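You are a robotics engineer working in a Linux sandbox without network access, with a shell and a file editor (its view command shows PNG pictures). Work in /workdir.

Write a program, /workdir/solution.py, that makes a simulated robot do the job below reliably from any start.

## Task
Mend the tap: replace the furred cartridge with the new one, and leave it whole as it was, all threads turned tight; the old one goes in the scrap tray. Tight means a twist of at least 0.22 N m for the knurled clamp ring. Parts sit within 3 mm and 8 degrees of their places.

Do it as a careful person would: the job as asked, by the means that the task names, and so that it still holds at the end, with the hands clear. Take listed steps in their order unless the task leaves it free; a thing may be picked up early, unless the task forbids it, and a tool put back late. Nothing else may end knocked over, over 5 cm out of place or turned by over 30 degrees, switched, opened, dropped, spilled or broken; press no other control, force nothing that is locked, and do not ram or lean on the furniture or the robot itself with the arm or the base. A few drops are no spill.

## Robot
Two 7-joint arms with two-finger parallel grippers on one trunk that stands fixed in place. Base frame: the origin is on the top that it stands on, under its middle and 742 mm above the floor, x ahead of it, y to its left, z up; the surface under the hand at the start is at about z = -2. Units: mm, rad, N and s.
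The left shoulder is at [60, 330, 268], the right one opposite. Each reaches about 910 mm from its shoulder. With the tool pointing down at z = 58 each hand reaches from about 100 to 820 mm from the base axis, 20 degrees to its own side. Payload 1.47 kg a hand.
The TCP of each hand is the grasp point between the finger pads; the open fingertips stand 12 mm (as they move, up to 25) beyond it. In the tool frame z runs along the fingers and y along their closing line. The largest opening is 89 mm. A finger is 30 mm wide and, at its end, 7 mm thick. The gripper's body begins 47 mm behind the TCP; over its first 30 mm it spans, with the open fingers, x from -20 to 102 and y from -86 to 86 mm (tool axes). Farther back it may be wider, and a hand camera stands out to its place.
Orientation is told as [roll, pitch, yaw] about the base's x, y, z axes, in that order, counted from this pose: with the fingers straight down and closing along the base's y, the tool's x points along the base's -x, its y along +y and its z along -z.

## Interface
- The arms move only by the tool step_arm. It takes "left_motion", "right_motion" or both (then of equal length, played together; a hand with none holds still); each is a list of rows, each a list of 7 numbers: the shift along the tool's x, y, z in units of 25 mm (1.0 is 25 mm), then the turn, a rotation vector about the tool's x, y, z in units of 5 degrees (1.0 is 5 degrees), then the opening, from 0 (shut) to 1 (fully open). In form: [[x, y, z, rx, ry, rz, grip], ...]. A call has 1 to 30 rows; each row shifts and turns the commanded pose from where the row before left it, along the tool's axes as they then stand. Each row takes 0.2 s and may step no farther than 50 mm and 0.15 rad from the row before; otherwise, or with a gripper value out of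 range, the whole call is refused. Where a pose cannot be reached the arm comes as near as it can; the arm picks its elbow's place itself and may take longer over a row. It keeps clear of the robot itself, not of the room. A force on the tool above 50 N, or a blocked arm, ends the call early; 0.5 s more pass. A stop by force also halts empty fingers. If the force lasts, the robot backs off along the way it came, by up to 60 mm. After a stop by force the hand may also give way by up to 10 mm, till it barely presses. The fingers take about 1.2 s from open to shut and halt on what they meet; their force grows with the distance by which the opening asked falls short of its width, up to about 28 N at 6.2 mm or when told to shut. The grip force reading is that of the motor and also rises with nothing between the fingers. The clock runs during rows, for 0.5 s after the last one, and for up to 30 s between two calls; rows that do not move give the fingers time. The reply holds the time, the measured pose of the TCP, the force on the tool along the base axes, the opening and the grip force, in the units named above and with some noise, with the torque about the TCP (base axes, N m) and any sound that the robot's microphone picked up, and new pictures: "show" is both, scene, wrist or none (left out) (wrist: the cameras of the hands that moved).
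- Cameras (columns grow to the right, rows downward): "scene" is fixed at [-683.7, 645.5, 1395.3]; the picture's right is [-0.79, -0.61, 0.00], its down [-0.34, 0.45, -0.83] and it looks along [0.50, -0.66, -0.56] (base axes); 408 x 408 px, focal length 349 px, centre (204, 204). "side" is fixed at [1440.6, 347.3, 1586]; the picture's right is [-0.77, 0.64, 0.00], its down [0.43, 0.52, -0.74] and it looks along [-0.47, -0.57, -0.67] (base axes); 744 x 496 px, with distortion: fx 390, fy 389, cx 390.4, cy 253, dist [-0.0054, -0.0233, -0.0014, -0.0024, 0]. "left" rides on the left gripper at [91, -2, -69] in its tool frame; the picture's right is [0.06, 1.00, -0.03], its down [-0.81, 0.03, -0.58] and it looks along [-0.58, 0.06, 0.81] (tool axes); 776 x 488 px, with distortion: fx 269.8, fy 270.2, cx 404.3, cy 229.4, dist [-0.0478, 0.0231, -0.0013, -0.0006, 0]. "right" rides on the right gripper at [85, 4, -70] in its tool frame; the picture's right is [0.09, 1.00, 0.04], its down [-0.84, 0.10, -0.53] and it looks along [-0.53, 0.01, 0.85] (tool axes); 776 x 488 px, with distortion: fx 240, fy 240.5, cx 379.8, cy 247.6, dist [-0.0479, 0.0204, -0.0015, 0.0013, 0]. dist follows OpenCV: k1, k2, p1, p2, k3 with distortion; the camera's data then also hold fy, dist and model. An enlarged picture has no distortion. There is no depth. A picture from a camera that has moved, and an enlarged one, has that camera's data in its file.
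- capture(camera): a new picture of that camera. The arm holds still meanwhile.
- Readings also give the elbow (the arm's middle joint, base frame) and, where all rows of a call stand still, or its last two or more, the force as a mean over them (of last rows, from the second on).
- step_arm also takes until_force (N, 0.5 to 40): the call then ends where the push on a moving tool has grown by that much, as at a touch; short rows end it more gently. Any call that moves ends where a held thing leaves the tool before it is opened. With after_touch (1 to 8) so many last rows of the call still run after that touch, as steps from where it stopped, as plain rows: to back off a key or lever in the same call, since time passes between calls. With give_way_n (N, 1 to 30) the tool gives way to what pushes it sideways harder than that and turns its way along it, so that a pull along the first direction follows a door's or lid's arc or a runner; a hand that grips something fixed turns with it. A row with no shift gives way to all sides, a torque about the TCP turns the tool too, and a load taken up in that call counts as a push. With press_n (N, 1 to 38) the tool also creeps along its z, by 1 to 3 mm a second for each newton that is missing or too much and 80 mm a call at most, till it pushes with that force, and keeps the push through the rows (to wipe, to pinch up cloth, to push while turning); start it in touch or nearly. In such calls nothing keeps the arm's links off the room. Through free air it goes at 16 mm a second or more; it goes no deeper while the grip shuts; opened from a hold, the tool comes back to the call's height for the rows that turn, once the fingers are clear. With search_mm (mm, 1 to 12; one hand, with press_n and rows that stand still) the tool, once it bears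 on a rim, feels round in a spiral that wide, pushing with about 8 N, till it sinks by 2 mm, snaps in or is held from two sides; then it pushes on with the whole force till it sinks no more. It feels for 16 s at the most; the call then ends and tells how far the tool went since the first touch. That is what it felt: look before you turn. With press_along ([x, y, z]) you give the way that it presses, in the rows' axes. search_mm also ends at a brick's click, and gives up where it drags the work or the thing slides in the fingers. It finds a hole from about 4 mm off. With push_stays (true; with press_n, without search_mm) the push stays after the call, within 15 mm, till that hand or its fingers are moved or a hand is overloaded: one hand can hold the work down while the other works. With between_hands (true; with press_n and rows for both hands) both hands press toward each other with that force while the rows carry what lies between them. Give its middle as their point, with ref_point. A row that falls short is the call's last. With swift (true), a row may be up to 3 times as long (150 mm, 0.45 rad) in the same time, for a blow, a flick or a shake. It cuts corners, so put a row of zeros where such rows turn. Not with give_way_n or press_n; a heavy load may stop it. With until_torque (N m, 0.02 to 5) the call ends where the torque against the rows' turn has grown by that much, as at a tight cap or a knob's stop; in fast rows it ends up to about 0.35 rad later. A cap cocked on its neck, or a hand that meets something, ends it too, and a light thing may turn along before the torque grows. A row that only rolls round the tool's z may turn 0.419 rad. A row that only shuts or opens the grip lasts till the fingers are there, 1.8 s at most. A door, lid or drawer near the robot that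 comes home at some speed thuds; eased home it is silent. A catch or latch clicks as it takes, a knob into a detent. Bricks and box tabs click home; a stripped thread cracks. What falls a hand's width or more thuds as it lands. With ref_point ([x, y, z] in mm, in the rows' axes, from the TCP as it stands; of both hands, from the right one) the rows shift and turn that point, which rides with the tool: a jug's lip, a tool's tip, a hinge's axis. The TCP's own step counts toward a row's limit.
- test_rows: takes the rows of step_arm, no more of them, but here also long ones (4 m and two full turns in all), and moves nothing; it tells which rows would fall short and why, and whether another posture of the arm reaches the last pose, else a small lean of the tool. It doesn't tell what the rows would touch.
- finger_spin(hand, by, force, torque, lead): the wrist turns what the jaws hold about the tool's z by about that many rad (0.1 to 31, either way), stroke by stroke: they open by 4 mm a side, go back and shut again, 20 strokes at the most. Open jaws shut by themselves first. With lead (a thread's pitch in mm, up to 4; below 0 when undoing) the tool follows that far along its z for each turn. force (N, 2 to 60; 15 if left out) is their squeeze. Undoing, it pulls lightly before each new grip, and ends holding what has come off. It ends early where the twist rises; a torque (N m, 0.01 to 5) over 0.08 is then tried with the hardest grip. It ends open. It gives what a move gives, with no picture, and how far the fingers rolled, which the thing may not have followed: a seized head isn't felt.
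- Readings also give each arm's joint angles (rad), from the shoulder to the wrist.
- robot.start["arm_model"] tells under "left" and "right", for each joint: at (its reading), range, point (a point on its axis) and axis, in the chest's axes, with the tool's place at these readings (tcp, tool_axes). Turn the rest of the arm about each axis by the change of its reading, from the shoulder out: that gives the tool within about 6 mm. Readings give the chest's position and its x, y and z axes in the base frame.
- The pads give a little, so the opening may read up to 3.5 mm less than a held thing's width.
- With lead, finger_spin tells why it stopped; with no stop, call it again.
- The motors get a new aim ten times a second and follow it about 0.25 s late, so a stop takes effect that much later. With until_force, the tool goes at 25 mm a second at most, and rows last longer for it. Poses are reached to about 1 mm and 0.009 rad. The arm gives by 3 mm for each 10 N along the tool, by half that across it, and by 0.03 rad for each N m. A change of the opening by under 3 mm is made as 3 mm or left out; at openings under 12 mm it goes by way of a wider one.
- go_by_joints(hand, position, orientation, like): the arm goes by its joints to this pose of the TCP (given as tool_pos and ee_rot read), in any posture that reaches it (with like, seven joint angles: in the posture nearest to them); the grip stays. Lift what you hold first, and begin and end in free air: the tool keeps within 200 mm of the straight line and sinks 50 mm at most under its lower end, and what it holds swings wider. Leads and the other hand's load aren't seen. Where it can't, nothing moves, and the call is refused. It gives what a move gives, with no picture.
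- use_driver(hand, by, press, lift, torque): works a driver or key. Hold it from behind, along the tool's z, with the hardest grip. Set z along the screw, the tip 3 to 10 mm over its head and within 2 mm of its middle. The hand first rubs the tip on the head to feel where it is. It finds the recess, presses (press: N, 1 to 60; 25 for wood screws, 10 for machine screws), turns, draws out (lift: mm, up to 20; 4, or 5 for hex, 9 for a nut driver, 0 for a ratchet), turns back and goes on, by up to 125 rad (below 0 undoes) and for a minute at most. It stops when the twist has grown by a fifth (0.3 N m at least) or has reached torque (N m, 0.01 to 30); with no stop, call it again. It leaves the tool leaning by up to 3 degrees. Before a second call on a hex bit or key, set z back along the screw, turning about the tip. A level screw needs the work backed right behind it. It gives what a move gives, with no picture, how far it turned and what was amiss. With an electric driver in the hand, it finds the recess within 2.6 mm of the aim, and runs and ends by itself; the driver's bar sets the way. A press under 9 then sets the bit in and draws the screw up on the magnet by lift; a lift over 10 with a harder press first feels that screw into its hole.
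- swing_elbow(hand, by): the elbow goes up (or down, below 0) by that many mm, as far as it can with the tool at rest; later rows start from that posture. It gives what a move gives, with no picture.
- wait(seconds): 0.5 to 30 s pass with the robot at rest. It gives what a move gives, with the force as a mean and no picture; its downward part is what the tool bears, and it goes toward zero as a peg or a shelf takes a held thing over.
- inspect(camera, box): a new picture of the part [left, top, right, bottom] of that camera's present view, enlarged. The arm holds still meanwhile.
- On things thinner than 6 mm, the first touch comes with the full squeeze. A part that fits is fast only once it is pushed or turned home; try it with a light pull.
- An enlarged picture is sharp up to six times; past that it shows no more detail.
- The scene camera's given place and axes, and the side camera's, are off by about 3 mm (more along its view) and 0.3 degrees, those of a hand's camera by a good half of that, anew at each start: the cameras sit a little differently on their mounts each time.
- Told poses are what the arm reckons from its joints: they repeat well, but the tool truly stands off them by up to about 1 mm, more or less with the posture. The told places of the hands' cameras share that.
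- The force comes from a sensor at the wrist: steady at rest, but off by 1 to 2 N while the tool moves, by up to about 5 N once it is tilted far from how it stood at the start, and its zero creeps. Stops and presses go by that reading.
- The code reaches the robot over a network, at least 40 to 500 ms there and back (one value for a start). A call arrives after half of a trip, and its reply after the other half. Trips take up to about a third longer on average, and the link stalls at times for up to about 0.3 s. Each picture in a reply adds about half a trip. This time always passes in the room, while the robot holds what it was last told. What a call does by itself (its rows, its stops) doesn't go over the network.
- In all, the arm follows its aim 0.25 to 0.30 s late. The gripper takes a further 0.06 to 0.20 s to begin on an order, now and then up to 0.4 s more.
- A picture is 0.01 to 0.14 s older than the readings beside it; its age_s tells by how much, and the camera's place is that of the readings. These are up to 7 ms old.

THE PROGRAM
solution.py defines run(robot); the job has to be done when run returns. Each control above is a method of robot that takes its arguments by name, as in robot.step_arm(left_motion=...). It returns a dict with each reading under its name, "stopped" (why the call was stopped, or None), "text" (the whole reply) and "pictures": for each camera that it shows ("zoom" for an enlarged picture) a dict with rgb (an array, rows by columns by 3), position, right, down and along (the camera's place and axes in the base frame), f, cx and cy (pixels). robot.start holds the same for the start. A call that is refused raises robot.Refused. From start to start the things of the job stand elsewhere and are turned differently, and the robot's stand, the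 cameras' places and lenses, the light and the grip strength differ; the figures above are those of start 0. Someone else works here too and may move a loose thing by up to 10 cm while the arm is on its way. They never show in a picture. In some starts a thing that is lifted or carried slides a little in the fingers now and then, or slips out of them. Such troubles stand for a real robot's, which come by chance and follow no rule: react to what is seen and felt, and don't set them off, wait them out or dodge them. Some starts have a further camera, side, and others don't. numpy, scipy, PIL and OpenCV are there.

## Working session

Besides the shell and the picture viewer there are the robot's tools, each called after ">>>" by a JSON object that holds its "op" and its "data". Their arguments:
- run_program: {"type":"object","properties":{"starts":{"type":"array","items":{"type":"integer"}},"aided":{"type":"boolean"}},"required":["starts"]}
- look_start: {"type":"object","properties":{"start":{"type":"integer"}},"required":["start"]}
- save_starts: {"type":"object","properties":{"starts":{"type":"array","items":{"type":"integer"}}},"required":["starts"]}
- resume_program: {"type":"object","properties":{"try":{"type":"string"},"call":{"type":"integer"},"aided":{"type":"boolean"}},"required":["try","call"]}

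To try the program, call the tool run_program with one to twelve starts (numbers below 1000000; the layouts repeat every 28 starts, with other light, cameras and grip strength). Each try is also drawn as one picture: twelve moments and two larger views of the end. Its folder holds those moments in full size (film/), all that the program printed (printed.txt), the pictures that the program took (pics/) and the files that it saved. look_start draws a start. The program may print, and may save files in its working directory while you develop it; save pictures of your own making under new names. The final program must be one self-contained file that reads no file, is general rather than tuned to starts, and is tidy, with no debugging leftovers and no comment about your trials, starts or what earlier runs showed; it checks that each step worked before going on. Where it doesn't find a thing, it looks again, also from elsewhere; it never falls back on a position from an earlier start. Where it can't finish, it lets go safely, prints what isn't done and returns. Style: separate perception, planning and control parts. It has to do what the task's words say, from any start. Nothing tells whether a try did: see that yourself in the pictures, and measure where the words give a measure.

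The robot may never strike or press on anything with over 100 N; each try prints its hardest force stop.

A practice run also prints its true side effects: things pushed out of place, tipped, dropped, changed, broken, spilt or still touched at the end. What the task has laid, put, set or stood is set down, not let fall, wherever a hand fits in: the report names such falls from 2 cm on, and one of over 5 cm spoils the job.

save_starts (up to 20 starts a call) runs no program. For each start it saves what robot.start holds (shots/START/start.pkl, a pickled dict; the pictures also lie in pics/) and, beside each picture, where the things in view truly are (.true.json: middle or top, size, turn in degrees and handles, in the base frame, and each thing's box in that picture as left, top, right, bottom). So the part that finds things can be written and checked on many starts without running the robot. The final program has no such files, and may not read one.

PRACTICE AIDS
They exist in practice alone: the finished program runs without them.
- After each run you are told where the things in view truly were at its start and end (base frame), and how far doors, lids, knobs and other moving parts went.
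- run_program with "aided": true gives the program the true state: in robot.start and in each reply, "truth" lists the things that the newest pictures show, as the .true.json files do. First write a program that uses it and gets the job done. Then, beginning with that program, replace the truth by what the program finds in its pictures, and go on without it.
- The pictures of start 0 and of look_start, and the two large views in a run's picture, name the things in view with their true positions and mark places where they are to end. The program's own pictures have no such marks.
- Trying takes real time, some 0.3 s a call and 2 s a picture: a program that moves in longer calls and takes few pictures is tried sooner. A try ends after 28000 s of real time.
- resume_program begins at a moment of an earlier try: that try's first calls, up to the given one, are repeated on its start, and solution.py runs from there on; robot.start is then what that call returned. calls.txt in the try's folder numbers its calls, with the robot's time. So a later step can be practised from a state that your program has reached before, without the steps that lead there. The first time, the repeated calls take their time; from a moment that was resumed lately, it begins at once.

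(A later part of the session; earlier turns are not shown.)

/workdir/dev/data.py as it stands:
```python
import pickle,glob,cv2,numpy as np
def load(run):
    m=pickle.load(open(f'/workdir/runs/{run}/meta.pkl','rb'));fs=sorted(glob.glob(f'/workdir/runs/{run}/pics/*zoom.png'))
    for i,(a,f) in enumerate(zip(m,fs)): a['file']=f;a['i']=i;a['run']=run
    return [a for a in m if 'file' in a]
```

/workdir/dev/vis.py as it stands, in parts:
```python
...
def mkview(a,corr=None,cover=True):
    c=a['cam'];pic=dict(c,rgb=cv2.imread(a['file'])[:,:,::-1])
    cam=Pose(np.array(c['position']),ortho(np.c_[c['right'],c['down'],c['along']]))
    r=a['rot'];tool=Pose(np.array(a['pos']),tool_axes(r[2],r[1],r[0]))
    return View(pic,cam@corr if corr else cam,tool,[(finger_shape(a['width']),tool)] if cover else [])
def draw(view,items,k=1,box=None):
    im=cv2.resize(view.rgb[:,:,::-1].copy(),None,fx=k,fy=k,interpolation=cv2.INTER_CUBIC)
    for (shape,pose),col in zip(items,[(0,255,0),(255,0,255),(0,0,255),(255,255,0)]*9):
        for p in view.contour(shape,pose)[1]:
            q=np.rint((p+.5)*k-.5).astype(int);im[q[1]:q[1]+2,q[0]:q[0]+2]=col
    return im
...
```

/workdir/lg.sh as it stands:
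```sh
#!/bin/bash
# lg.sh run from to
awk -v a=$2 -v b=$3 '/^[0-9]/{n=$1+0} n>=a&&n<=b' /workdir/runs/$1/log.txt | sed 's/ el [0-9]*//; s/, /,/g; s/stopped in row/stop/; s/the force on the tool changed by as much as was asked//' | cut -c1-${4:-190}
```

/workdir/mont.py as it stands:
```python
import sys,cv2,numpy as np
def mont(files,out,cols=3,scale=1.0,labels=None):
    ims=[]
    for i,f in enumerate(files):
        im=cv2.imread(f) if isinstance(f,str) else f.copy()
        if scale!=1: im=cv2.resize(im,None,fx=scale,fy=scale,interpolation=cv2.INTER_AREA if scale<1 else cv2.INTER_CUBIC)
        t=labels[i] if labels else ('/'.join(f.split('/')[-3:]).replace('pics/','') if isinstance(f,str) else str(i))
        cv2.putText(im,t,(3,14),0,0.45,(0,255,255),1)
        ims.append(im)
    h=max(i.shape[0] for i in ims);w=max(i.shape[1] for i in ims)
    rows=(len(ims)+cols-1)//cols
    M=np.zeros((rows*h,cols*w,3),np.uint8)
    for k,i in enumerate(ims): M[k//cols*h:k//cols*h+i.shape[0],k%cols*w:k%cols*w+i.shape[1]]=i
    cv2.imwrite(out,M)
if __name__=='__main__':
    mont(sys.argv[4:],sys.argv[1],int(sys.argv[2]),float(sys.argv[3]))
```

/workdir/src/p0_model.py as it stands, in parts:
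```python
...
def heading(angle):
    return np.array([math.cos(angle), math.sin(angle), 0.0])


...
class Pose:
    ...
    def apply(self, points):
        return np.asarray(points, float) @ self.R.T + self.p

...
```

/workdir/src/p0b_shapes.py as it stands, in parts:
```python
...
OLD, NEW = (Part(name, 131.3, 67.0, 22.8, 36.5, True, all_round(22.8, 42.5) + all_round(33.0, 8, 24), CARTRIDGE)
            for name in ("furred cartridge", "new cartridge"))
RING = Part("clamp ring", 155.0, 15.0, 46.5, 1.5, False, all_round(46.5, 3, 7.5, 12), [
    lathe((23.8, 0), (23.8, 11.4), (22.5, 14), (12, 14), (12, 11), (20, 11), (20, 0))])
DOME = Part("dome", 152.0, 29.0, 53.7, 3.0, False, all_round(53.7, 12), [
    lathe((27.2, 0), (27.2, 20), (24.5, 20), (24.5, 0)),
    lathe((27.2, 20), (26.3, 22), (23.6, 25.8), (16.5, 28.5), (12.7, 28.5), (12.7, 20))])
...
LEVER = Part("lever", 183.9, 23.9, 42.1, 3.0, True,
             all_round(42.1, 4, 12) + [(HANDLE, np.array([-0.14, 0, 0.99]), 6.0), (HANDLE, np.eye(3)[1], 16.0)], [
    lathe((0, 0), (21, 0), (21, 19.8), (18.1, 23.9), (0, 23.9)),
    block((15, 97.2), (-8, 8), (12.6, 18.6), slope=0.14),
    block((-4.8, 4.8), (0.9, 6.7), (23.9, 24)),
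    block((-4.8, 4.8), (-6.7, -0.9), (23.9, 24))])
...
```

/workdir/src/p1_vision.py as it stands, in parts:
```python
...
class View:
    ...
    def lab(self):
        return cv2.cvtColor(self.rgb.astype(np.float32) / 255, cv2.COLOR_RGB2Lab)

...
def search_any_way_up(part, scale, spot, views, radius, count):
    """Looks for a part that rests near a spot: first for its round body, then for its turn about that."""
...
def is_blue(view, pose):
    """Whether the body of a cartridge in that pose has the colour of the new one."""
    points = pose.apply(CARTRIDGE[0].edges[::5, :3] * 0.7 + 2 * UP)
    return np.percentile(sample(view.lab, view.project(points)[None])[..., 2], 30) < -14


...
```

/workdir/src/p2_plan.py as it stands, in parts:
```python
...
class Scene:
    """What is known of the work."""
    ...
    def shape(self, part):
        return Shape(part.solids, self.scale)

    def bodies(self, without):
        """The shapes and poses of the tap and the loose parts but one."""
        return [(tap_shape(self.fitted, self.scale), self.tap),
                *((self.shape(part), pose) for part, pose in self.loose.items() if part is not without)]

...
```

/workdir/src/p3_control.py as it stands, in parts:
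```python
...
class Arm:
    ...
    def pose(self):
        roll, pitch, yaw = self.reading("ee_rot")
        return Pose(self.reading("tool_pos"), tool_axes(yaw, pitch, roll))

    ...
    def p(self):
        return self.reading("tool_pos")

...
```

>>> {"op": "run_program", "data": {"starts": [0,5,7,9,10,11,13,16], "aided": true}}

```text
start 0: the program ran to its end; ended at 120 s after 73 calls; force stops 0; side effects: none; picture: runs/021_start0/film.png
truly, at the start (base frame, mm): mixer tap middle [259.0, -230.0, 80.0], turned -98.0 degrees; new cartridge middle [193.0, 71.0, 43.0], turned 38.0 degrees; tap dome middle [268.0, -163.0, 164.0], turned -98.0 degrees; tap lever middle [263.0, -202.0, 198.0], turned -98.0 degrees; scrap tray top [194.0, 239.0, 2.0], turned -90.0 degrees; tap leaflet middle [626.0, -249.0, 130.0], turned -91.0 degrees
truly, at the end (base frame, mm): mixer tap middle [259.0, -229.0, 80.0], turned -98.0 degrees; new cartridge middle [193.0, 71.0, 43.0], turned 38.0 degrees; tap dome middle [268.0, -163.0, 164.0], turned -98.0 degrees; tap lever middle [379.0, -87.0, 14.0], turned -11.0 degrees; furred cartridge middle [267.0, -162.0, 163.0], turned -98.0 degrees; scrap tray top [194.0, 239.0, 2.0], turned -90.0 degrees; cartridge stand middle [192.0, 73.0, 7.0], turned -91.0 degrees; scrap tray middle [194.0, 239.0, 15.0], turned -90.0 degrees; tap leaflet middle [626.0, -249.0, 130.0], turned -91.0 degrees
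[73] Traceback (most recent call last):
  File "solution.py", line 1788, in run
    try: (G.get('dev_run') or _run)(spy)
         ~~~~~~~~~~~~~~~~~~~~~~~~~~^^^^^
  File "solution.py", line 1721, in dev_run
    centre=at_height(arm.p,sc.table);robot.tag='wide';n=len(robot.meta);job.look_down(centre,220)
                                                                        ~~~~~~~~~~~~~^^^^^^^^^^^^
  File "solution.py", line 1291, in look_down
    self.travel(tool, width=Arm.FULL_OPENING)
    ~~~~~~~~~~~^^^^^^^^^^^^^^^^^^^^^^^^^^^^^^
  File "solution.py", line 1188, in travel
    raise Blocked("the arm does not reach a pose")
<run_path>.Blocked: the arm does not reach a pose

[73] real 134 cpu 20

start 5: the program ran to its end; ended at 427 s after 214 calls; force stops 0; side effects: tp worn was dropped, not set down; picture: runs/021_start5/film.png
truly, at the start (base frame, mm): mixer tap middle [268.0, 369.0, 82.0], turned 83.0 degrees; new cartridge middle [250.0, 32.0, 43.0], turned -65.0 degrees; tap dome middle [259.0, 299.0, 170.0], turned 83.0 degrees; tap lever middle [264.0, 339.0, 206.0], turned 83.0 degrees; scrap tray top [198.0, -159.0, 0.0], turned 88.0 degrees
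truly, at the end (base frame, mm): 
[66] lever real tilt 0 z 60 d 119
[91] dome flip unseen
[162] clamp ring real unseen
[184] furred cartridge real unseen
[206] new cartridge real unseen
[206] real 420 cpu 28

start 7: the program ran to its end; ended at 123 s after 67 calls; force stops 0; side effects: none; picture: runs/021_start7/film.png
truly, at the start (base frame, mm): mixer tap middle [269.0, -180.0, 85.0], turned -4.0 degrees; new cartridge middle [216.0, 200.0, 45.0], turned 93.0 degrees; tap dome middle [197.0, -175.0, 174.0], turned -4.0 degrees; tap lever middle [239.0, -178.0, 211.0], turned -4.0 degrees; scrap tray top [251.0, 352.0, 1.0], turned -101.0 degrees
truly, at the end (base frame, mm): mixer tap middle [269.0, -180.0, 85.0], turned -4.0 degrees; new cartridge middle [216.0, 200.0, 45.0], turned 93.0 degrees; tap dome middle [197.0, -175.0, 174.0], turned -4.0 degrees; tap lever middle [268.0, -11.0, 15.0], turned 103.0 degrees; furred cartridge middle [197.0, -177.0, 173.0], turned -4.0 degrees; scrap tray top [251.0, 352.0, 1.0], turned -101.0 degrees; cartridge stand middle [215.0, 200.0, 7.0], turned -87.0 degrees; scrap tray middle [251.0, 352.0, 14.0], turned -101.0 degrees; tap leaflet middle [664.0, -105.0, 130.0], turned -87.0 degrees
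[67] Traceback (most recent call last):
  File "solution.py", line 1788, in run
    try: (G.get('dev_run') or _run)(spy)
         ~~~~~~~~~~~~~~~~~~~~~~~~~~^^^^^
  File "solution.py", line 1721, in dev_run
    centre=at_height(arm.p,sc.table);robot.tag='wide';n=len(robot.meta);job.look_down(centre,220)
                                                                        ~~~~~~~~~~~~~^^^^^^^^^^^^
  File "solution.py", line 1291, in look_down
    self.travel(tool, width=Arm.FULL_OPENING)
    ~~~~~~~~~~~^^^^^^^^^^^^^^^^^^^^^^^^^^^^^^
  File "solution.py", line 1188, in travel
    raise Blocked("the arm does not reach a pose")
<run_path>.Blocked: the arm does not reach a pose

[67] real 133 cpu 20

start 9: the program ran to its end; ended at 412 s after 227 calls; force stops 0; side effects: tp worn was dropped, not set down; tp lever was dropped, not set down; tp nut was dropped, not set down; picture: runs/021_start9/film.png
truly, at the start (base frame, mm): mixer tap middle [393.0, -197.0, 83.0], turned -87.0 degrees; new cartridge middle [224.0, 92.0, 43.0], turned -7.0 degrees; tap dome middle [389.0, -126.0, 172.0], turned -87.0 degrees; tap lever middle [391.0, -168.0, 208.0], turned -87.0 degrees; scrap tray top [231.0, 290.0, -1.0], turned -84.0 degrees
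truly, at the end (base frame, mm): mixer tap middle [391.0, -197.0, 83.0], turned -87.0 degrees; new cartridge middle [228.0, 26.0, 31.0], turned -9.0 degrees; knurled clamp ring middle [390.0, -34.0, 3.0], turned -57.0 degrees; tap dome middle [332.0, 159.0, 10.0], turned -59.0 degrees; tap lever middle [91.0, -55.0, 8.0], turned 178.0 degrees; furred cartridge middle [456.0, -447.0, 14.0], turned -157.0 degrees; scrap tray top [231.0, 290.0, -1.0], turned -84.0 degrees; cartridge stand middle [225.0, 94.0, 5.0], turned -81.0 degrees; scrap tray middle [231.0, 290.0, 14.0], turned -84.0 degrees
[65] lever real tilt 175 z 0 d 151
[85] dome the part left the fingers
[90] dome trouble tilt 0 z 0 d 82
[162] clamp ring real tilt 0 z 0 d 37
[190] furred cartridge real tilt 90 z 0 d 49
[221] new cartridge real tilt 0 z 0 d 91
[227] real 381 cpu 29

start 10: the program ran to its end; ended at 193 s after 101 calls; force stops 0; side effects: none; picture: runs/021_start10/film.png
truly, at the start (base frame, mm): mixer tap middle [162.0, -156.0, 82.0], turned -2.0 degrees; new cartridge middle [230.0, 128.0, 45.0], turned 148.0 degrees; tap dome middle [95.0, -154.0, 166.0], turned -2.0 degrees; tap lever middle [134.0, -155.0, 201.0], turned -2.0 degrees; scrap tray top [267.0, 274.0, 4.0], turned -90.0 degrees; cartridge stand middle [229.0, 127.0, 9.0], turned -82.0 degrees
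truly, at the end (base frame, mm): mixer tap middle [161.0, -156.0, 82.0], turned -2.0 degrees; new cartridge middle [230.0, 128.0, 45.0], turned 148.0 degrees; knurled clamp ring middle [94.0, -153.0, 163.0], turned -177.0 degrees; tap dome middle [389.0, 24.0, 14.0], turned -46.0 degrees; tap lever middle [321.0, -424.0, 12.0], turned 7.0 degrees; furred cartridge middle [94.0, -154.0, 165.0], turned -2.0 degrees; scrap tray top [267.0, 274.0, 4.0], turned -90.0 degrees; cartridge stand middle [229.0, 127.0, 9.0], turned -82.0 degrees; scrap tray middle [267.0, 274.0, 18.0], turned -90.0 degrees; tap leaflet middle [665.0, -193.0, 132.0], turned -90.0 degrees
[68] lever the part left the fingers
[73] lever trouble tilt 175 z 0 d 71
[101] Traceback (most recent call last):
  File "solution.py", line 1788, in run
    try: (G.get('dev_run') or _run)(spy)
         ~~~~~~~~~~~~~~~~~~~~~~~~~~^^^^^
  File "solution.py", line 1721, in dev_run
    centre=at_height(arm.p,sc.table);robot.tag='wide';n=len(robot.meta);job.look_down(centre,220)
                                                                        ~~~~~~~~~~~~~^^^^^^^^^^^^
  File "solution.py", line 1291, in look_down
    self.travel(tool, width=Arm.FULL_OPENING)
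    ~~~~~~~~~~~^^^^^^^^^^^^^^^^^^^^^^^^^^^^^^
  File "solution.py", line 1188, in travel
    raise Blocked("the arm does not reach a pose")
<run_path>.Blocked: the arm does not reach a pose

[101] real 196 cpu 22

start 11: the program ran to its end; ended at 435 s after 237 calls; force stops 0; side effects: tp worn was dropped, not set down; picture: runs/021_start11/film.png
truly, at the start (base frame, mm): mixer tap middle [315.0, -325.0, 81.0], turned -120.0 degrees; new cartridge middle [219.0, 10.0, 41.0], turned -135.0 degrees; tap dome middle [351.0, -264.0, 171.0], turned -120.0 degrees; tap lever middle [330.0, -300.0, 207.0], turned -120.0 degrees; scrap tray top [215.0, 204.0, -3.0], turned -86.0 degrees; cartridge stand middle [219.0, 9.0, 3.0], turned -91.0 degrees
truly, at the end (base frame, mm): mixer tap middle [317.0, -325.0, 81.0], turned -121.0 degrees; new cartridge middle [309.0, -42.0, 12.0], turned -140.0 degrees; tap dome middle [491.0, -12.0, 8.0], turned -14.0 degrees; tap lever middle [377.0, -15.0, 6.0], turned 93.0 degrees; scrap tray top [215.0, 204.0, -3.0], turned -86.0 degrees; cartridge stand middle [219.0, 9.0, 3.0], turned -91.0 degrees; scrap tray middle [215.0, 204.0, 10.0], turned -86.0 degrees; tap leaflet middle [575.0, -315.0, 126.0], turned -99.0 degrees
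[69] lever real tilt 175 z 0 d 51
[92] dome real tilt 180 z 0 d 50
[174] clamp ring real tilt 180 z 0 d 115
[202] furred cartridge real tilt 90 z 57 d 146
[231] new cartridge real tilt 90 z 0 d 33
[237] real 426 cpu 29

start 13: the program ran to its end; ended at 145 s after 72 calls; force stops 0; side effects: none; picture: runs/021_start13/film.png
truly, at the start (base frame, mm): mixer tap middle [303.0, -212.0, 79.0], turned -130.0 degrees; new cartridge middle [218.0, 42.0, 39.0], turned -160.0 degrees; tap dome middle [349.0, -157.0, 168.0], turned -130.0 degrees; tap lever middle [322.0, -189.0, 205.0], turned -130.0 degrees; scrap tray top [215.0, 221.0, -4.0], turned -80.0 degrees; cartridge stand middle [218.0, 40.0, 2.0], turned -82.0 degrees; tap leaflet middle [603.0, -254.0, 124.0], turned -95.0 degrees; scrap tray middle [215.0, 221.0, 9.0], turned -80.0 degrees
truly, at the end (base frame, mm): mixer tap middle [302.0, -212.0, 79.0], turned -130.0 degrees; new cartridge middle [218.0, 42.0, 39.0], turned -160.0 degrees; tap dome middle [348.0, -157.0, 168.0], turned -130.0 degrees; tap lever middle [433.0, -49.0, 9.0], turned -128.0 degrees; furred cartridge middle [347.0, -156.0, 167.0], turned -130.0 degrees; scrap tray top [215.0, 221.0, -4.0], turned -80.0 degrees; cartridge stand middle [218.0, 40.0, 2.0], turned -82.0 degrees; scrap tray middle [215.0, 221.0, 9.0], turned -80.0 degrees; tap leaflet middle [603.0, -254.0, 124.0], turned -95.0 degrees
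[72] Traceback (most recent call last):
  File "solution.py", line 1788, in run
    try: (G.get('dev_run') or _run)(spy)
         ~~~~~~~~~~~~~~~~~~~~~~~~~~^^^^^
  File "solution.py", line 1721, in dev_run
    centre=at_height(arm.p,sc.table);robot.tag='wide';n=len(robot.meta);job.look_down(centre,220)
                                                                        ~~~~~~~~~~~~~^^^^^^^^^^^^
  File "solution.py", line 1291, in look_down
    self.travel(tool, width=Arm.FULL_OPENING)
    ~~~~~~~~~~~^^^^^^^^^^^^^^^^^^^^^^^^^^^^^^
  File "solution.py", line 1188, in travel
    raise Blocked("the arm does not reach a pose")
<run_path>.Blocked: the arm does not reach a pose

[72] real 143 cpu 20

start 16: the program ran to its end; ended at 459 s after 253 calls; force stops 0; side effects: tp worn was dropped, not set down; picture: runs/021_start16/film.png
truly, at the start (base frame, mm): mixer tap middle [297.0, -174.0, 78.0], turned -85.0 degrees; new cartridge middle [244.0, 312.0, 40.0], turned -27.0 degrees; tap dome middle [291.0, -107.0, 162.0], turned -85.0 degrees; tap lever middle [295.0, -146.0, 196.0], turned -85.0 degrees; scrap tray top [240.0, 465.0, -1.0], turned -102.0 degrees; tap leaflet middle [661.0, -43.0, 127.0], turned -94.0 degrees
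truly, at the end (base frame, mm): mixer tap middle [298.0, -176.0, 78.0], turned -85.0 degrees; new cartridge middle [363.0, 23.0, 13.0], turned -25.0 degrees; knurled clamp ring middle [173.0, 100.0, 2.0], turned 115.0 degrees; tap dome middle [321.0, 52.0, 9.0], turned 108.0 degrees; tap lever middle [345.0, -104.0, 66.0], turned -114.0 degrees; furred cartridge middle [423.0, 13.0, 13.0], turned -65.0 degrees; scrap tray top [240.0, 465.0, -1.0], turned -102.0 degrees; tap leaflet middle [661.0, -43.0, 127.0], turned -94.0 degrees; cartridge stand middle [244.0, 314.0, 4.0], turned -82.0 degrees
[67] lever real tilt 175 z 49 d 108
[94] dome flip tilt 180 z 0 d 34
[178] LEANT 178 ['the left wrist leant on something, up to 49 N', 'head pan, tilt: [0.161, 1.129]', 'stopped in row 15 (left hand): the arm was blocked (hand on something outside); the commanded pose is now the measured one']
[178] clamp ring stopped in row 15 (left hand): the arm was blocked (hand on something outside); the commanded pose is now the measured one
[190] clamp ring trouble tilt 0 z 0 d 1
[218] furred cartridge real tilt 90 z 0 d 55
[247] new cartridge real tilt 90 z 0 d 153
[253] real 448 cpu 30
```

```bash
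cd /workdir && for r in 0 7 10 13; do grep -v '^#' runs/021_start$r/log.txt | grep '^[0-9]' | tail -4 | cut -c1-260; echo; done; ./lg.sh 021_start16 176 179 300; ./lg.sh 021_start5 84 100 260
```

```text
70 115.0 r 18 [361.7, -5.0, 195.9] [-49.6, -53.5, -77.2] F [-0.3, -1.1, -2.2] T [-0.05, 0.12, -0.07] w 42.0 27.1 el 312  right hand out of reach, approached as far as the arm can: row 13 (row 13: the arm is stretched; short by 1.0 mm and 0.122 rad)
71 117.0 r 3 [362.2, -5.2, 196.1] [-49.5, -53.5, -77.4] F [0.0, -1.1, -1.6] T [-0.09, 0.16, -0.11] w 88.8 0.1 el 312  heard: thud
72 119.5 r wait [362.2, -5.2, 196.1] [-49.5, -53.5, -77.4] F [0.1, -1.2, -1.8] T [-0.11, 0.19, -0.13] w 88.8 0.1 el 312 {'seconds': 2} 
73 test right hand would fall short: row 1, 2 (row 1: the arm is stretched; short by 100.0 mm and 0.0 rad; another posture of the arm reaches the last pose)

64 118.2 r 16 [277.5, 36.6, 194.0] [43.1, -69.0, -165.7] F [2.7, 0.3, -2.0] T [-0.14, 0.2, -0.33] w 44.9 26.7 el 292  right hand out of reach, approached as far as the arm can: row 13 (row 13: the arm is stretched; short by 1.0 mm and 0.122 rad)
65 120.2 r 3 [277.7, 36.7, 194.0] [42.8, -69.0, -165.5] F [2.7, 0.3, -0.6] T [-0.1, 0.17, -0.33] w 88.3 0.0 el 292  heard: thud
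66 122.9 r wait [277.7, 36.7, 194.0] [42.8, -69.0, -165.5] F [2.8, 0.1, -0.9] T [-0.13, 0.19, -0.35] w 88.3 0.1 el 292 {'seconds': 2} 
67 test right hand would fall short: row 1, 2 (row 1: the arm is stretched; short by 85.0 mm and 0.0 rad; another posture of the arm reaches the last pose)

98 188.0 r 12 [362.3, -5.6, 193.3] [5.7, -67.5, -138.9] F [-0.1, 0.0, -0.5] T [-0.03, 0.02, -0.01] w 54.7 27.1 el 316  right hand out of reach, approached as far as the arm can: row 10 (row 10: the arm is stretched; short by 1.0 mm and 0.105 rad) | head pan, t
99 190.0 r 3 [362.3, -5.4, 193.5] [5.6, -67.3, -138.8] F [-0.1, 0.1, -0.3] T [-0.05, 0.03, -0.01] w 88.8 0.0 el 316  head pan, tilt: [-0.005, 1.073] | heard: thud
100 192.8 r wait [362.3, -5.4, 193.5] [5.6, -67.3, -138.8] F [0.0, 0.1, -0.3] T [-0.06, 0.04, -0.01] w 88.8 0.0 el 316 {'seconds': 2} head pan, tilt: [-0.005, 1.073]
101 test right hand would fall short: row 1, 2 (row 1: the arm is stretched; short by 105.0 mm and 0.0 rad; another posture of the arm reaches the last pose)

69 139.4 r 17 [402.9, 36.1, 193.3] [-32.4, -36.7, -86.4] F [0.3, -0.4, -1.4] T [0.06, 0.04, -0.08] w 44.9 27.7 el 338  right hand out of reach, approached as far as the arm can: row 9 (row 9: the arm is stretched; short by 1.0 mm and 0.122 rad)
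70 141.7 r 3 [403.2, 36.3, 193.6] [-32.3, -36.6, -86.5] F [0.3, -0.3, -0.4] T [0.03, 0.05, -0.09] w 88.9 0.1 el 339  heard: thud
71 144.5 r wait [403.2, 36.3, 193.6] [-32.3, -36.6, -86.5] F [0.3, -0.3, -0.2] T [0.04, 0.05, -0.08] w 88.9 0.0 el 339 {'seconds': 2} 
72 test right hand would fall short: row 1, 2 (row 1: the arm is stretched; short by 104.0 mm and 0.0 rad; another posture of the arm reaches the last pose)

176 test every row is in reach
177 342.5 l 20 [173.2,99.4,202.9] [-0.1,-0.3,67.8] F [-0.4,-0.3,-0.6] T [0.05,-0.05,-0.01] w 46.7 25.9  head pan,tilt: [0.161,1.129]
# PRINT LEANT 178 ['the left wrist leant on something,up to 49 N','head pan,tilt: [0.161,1.129]','stop 15 (left hand): the arm was blocked (hand on something outside); the commanded pose is now the measured one']
178 345.9 l 15 [174.2,96.2,195.9] [43.4,-79.1,71.9] F [-1.6,-1.7,-1.2] T [0.11,0.04,-0.4] w 46.7 26.6  the left wrist leant on something,up to 49 N | head pan,tilt: [0.161,1.129] | stop 15 (left hand): the arm was blocked (hand on something outside); the commanded pose is now the measured one
# PRINT clamp ring stop 15 (left hand): the arm was blocked (hand on something outside); the commanded pose is now the measured one
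# > let_go clamp ring
# > park clamp ring
179 test every row is in reach
84 test every row is in reach
85 169.2 l 14 [383.7,141.5,207.6] [0.1,0.3,155.5] F [-0.1,-0.1,-0.1] T [0.01,-0.01,-0.01] w 56.3 27.1  
86 172.7 l 13 [384.1,142.5,186.5] [167.4,-90.0,-17.6] F [-0.6,0.8,0.2] T [-0.04,-0.07,0.05] w 56.3 27.3  
87 174.7 l 3 [384.1,142.6,186.8] [153.2,-90.0,-3.3] F [-0.5,0.7,0.6] T [-0.04,-0.08,0.05] w 88.8 0.0  heard: thud
88 177.4 r wait [328.9,-660.5,432.3] [0.0,0.3,129.4] F [0.4,-0.2,0.1] T [0.01,0.07,0.01] w 88.8 0.1 {'seconds': 2} 
89 test every row is in reach
90 182.2 l 18 [384.3,142.7,307.7] [0.2,-0.4,149.7] F [0.1,-0.1,0.2] T [0.02,0.02,0.0] w 88.8 0.0  
91 PIC 18 left wide rt 182
# PRINT dome flip unseen
# > draw_off clamp ring
92 test every row is in reach
93 188.1 l 15 [258.9,298.3,253.0] [0.0,-0.3,90.9] F [-0.2,-0.2,0.2] T [0.03,-0.03,0.0] w 70.8 0.0  
94 PIC 19 left see_tap  rt 187
# < see_tap  0.57 at [260.1,298.4,-2.5] yaw 83.4 t 0.2 s 1.043
# < see_on_tap clamp ring 0.81 at [259.9,298.3,160.9] yaw 83.4 t 0.0
# > close_on clamp ring left 0.50 w48 pitch 0
95 190.4 l 3 [259.3,297.7,252.9] [0.2,0.2,91.0] F [0.2,-0.1,0.3] T [0.01,0.02,0.0] w 70.8 0.1  
96 191.7 l 3 [259.6,298.5,252.9] [0.2,0.2,91.0] F [0.0,0.0,0.1] T [0.0,0.0,0.0] w 70.8 0.0  
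97 195.7 l 16 [260.2,298.3,186.0] [-0.4,0.0,91.0] F [0.1,0.0,0.3] T [-0.01,0.01,0.0] w 70.8 0.1 {'until_force': 7} 
98 197.7 l 3 [259.7,298.3,185.8] [-0.3,0.0,91.0] F [0.8,0.5,0.5] T [0.0,0.38,0.04] w 49.3 27.6  
99 199.1 l 3 [259.7,298.3,185.6] [-0.3,0.0,91.0] F [2.0,-0.6,0.3] T [0.08,0.17,0.0] w 49.3 27.8  
# < close_on clamp ring 0.81 at [259.9,298.3,160.9] yaw 83.4 t 0.0
# > unscrew clamp ring
100 204.5 l 23 [259.6,297.3,186.2] [0.0,0.9,-108.4] F [-5.2,3.1,-0.1] T [-0.1,-0.33,0.03] w 49.3 27.3 {'give_way_n': 3} 
```

View /workdir/runs/021_start5/film.png

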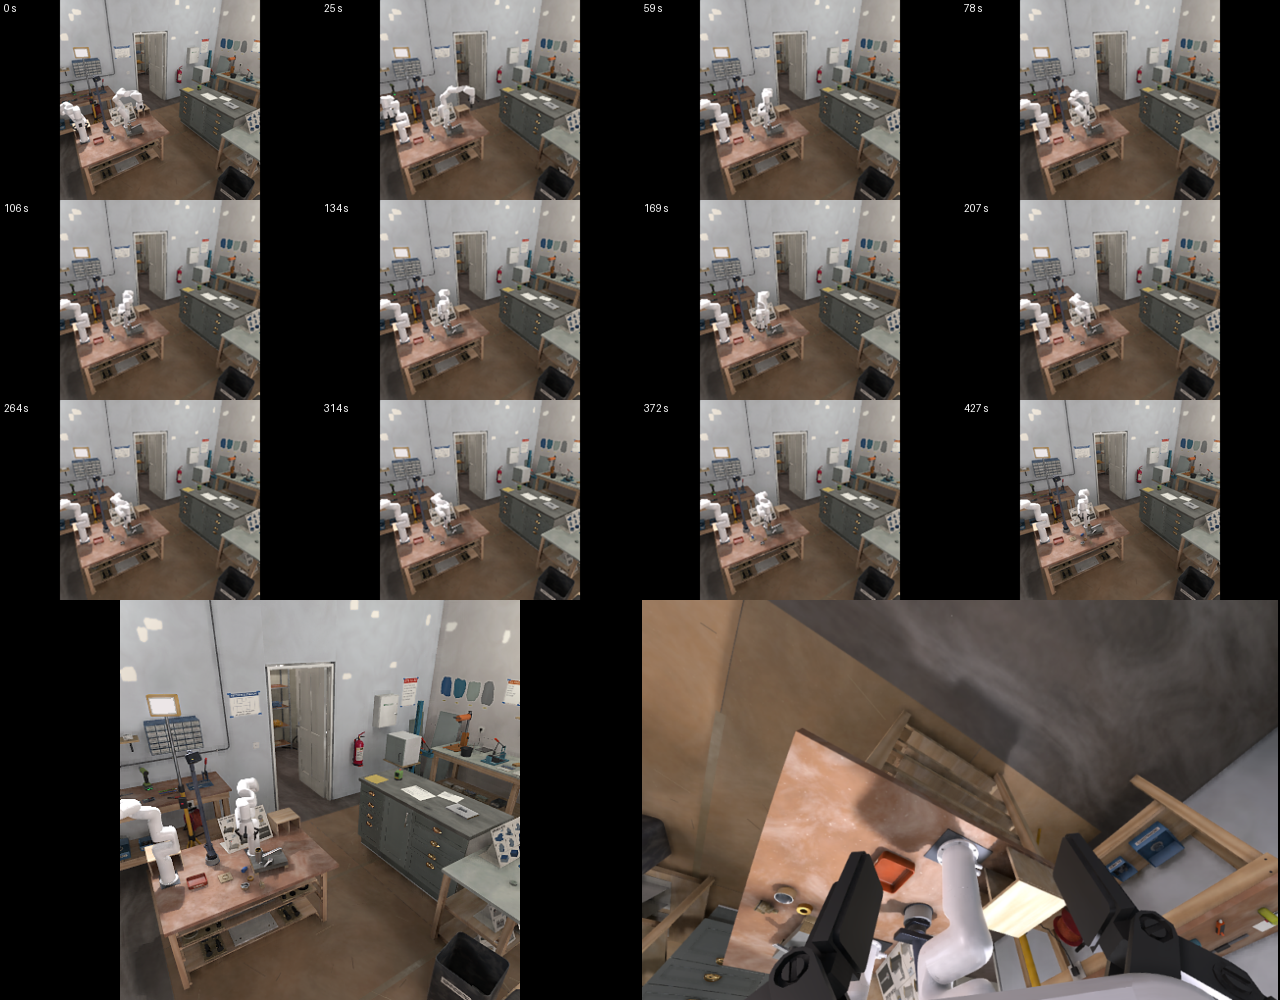

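```bash
cd /workdir && cat >> dev/vis.py <<'E'
PARTS={p.name:p for p in(OLD,NEW,RING,DOME,LEVER)}
def records(run,f='drops.pkl'):
    import os
    if not os.path.exists(f'/workdir/runs/{run}/{f}'): return
    m=load(run);cal=pickle.load(open(f'/workdir/runs/{run}/cal.pkl','rb'));fh=open(f'/workdir/runs/{run}/{f}','rb')
    while True:
        try: d=pickle.load(fh)
        except EOFError: return
        sc=Scene(cal['top'],Pose(*d['tap']),d['scale'],Pose(*d['tray']),d['stand'],[PARTS[n] for n in d['fitted']],{PARTS[n]:Pose(*q) for n,q in d['loose'].items()},[])
        part=PARTS[d['part']]
        def view(i,sc=sc,part=part):
            v=mkview(m[i],Pose(cal['p'],cal['R']) if m[i]['hand']==cal['hand'] else None);v.cover+=sc.bodies(part);v.meta=m[i];return v
        yield d,sc,part,view
E
cat > dev/t9.py <<'E'
from vis import *
import time,os
ims=[];lab=[]
for run in sorted(r for r in os.listdir('runs') if r[:3] in sys.argv[1:]):
    for d,sc,part,view in records(run):
        vs=[view(d['pic']+1),view(d['pic']+2)];t=d['truth'];spot=d['spot']
        if part is LEVER: spot=spot-39*heading(math.radians(t['yaw']))
        t0=time.time();f=search_any_way_up(part,sc.scale,spot+(5,-5,3),vs,30,12)
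        c={LEVER:(39.3,0,16.95),DOME:(0,0,14.5),RING:(0,0,7.5)}.get(part,(0,-1.35,33.65))
        e=(f.pose.apply(np.array(c)*sc.scale)-t['centre']).round(1)
        print(run,part.name,'%.2f'%f.score,e,'tilt %.0f/%d'%(math.degrees(f.pose.tilt),t['tilt']),'%.1fs'%(time.time()-t0),[bool(is_blue(v,f.pose)) for v in vs] if part in(OLD,NEW) else '')
        im=draw(vs[0],[(sc.shape(part),f.pose)]);ims.append(im[94:394,238:538]);lab.append(run[9:]+' %.2f'%f.score)
mont(ims,'m.png',6,0.75,lab)
E
python3 dev/t9.py 021
```

```text
021_start10 lever 0.71 [-0.1 -0.2 -0.6] tilt 175/175 3.8s 
021_start11 lever 0.79 [-0.4 -0.7 -0.5] tilt 175/175 3.5s 
021_start11 dome 0.60 [-0.2 -0.2  0.9] tilt 179/180 1.5s 
021_start11 clamp ring 0.44 [-0.6 -0.3 -1.7] tilt 179/180 1.8s 
021_start11 furred cartridge 0.61 [ 1.6  0.9 -1.7] tilt 90/90 5.1s [False, False]
021_start11 new cartridge 0.70 [ 0.6 -2.  -1.3] tilt 90/90 5.2s [True, True]
021_start16 lever 0.71 [ 0.2 -0.6  1.3] tilt 175/175 3.5s 
021_start16 dome 0.60 [ 0.8 -0.8  9.5] tilt 1/180 1.5s 
021_start16 clamp ring 0.70 [ 0.9 -1.   1.3] tilt 2/0 1.7s 
021_start16 furred cartridge 0.53 [ 2.2 -0.6 -1.1] tilt 92/90 5.2s [False, False]
021_start16 new cartridge 0.73 [ 1.8  0.2 -0. ] tilt 91/90 5.3s [True, True]
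021_start5 lever 0.75 [ 0.3 -0.1  0.5] tilt 0/0 4.5s 
021_start9 lever 0.76 [-0.9 -0.2 -0.9] tilt 175/175 3.6s 
021_start9 dome 0.27 [-7.1 -0.3 -7.9] tilt 28/0 1.5s 
021_start9 clamp ring 0.64 [-1.3  0.6  1.3] tilt 1/0 1.7s 
021_start9 furred cartridge 0.48 [ 0.6  0.  -0.4] tilt 90/90 5.4s [False, False]
021_start9 new cartridge 0.40 [-0.1 -0.9 11. ] tilt 0/0 5.0s [True, True]
```

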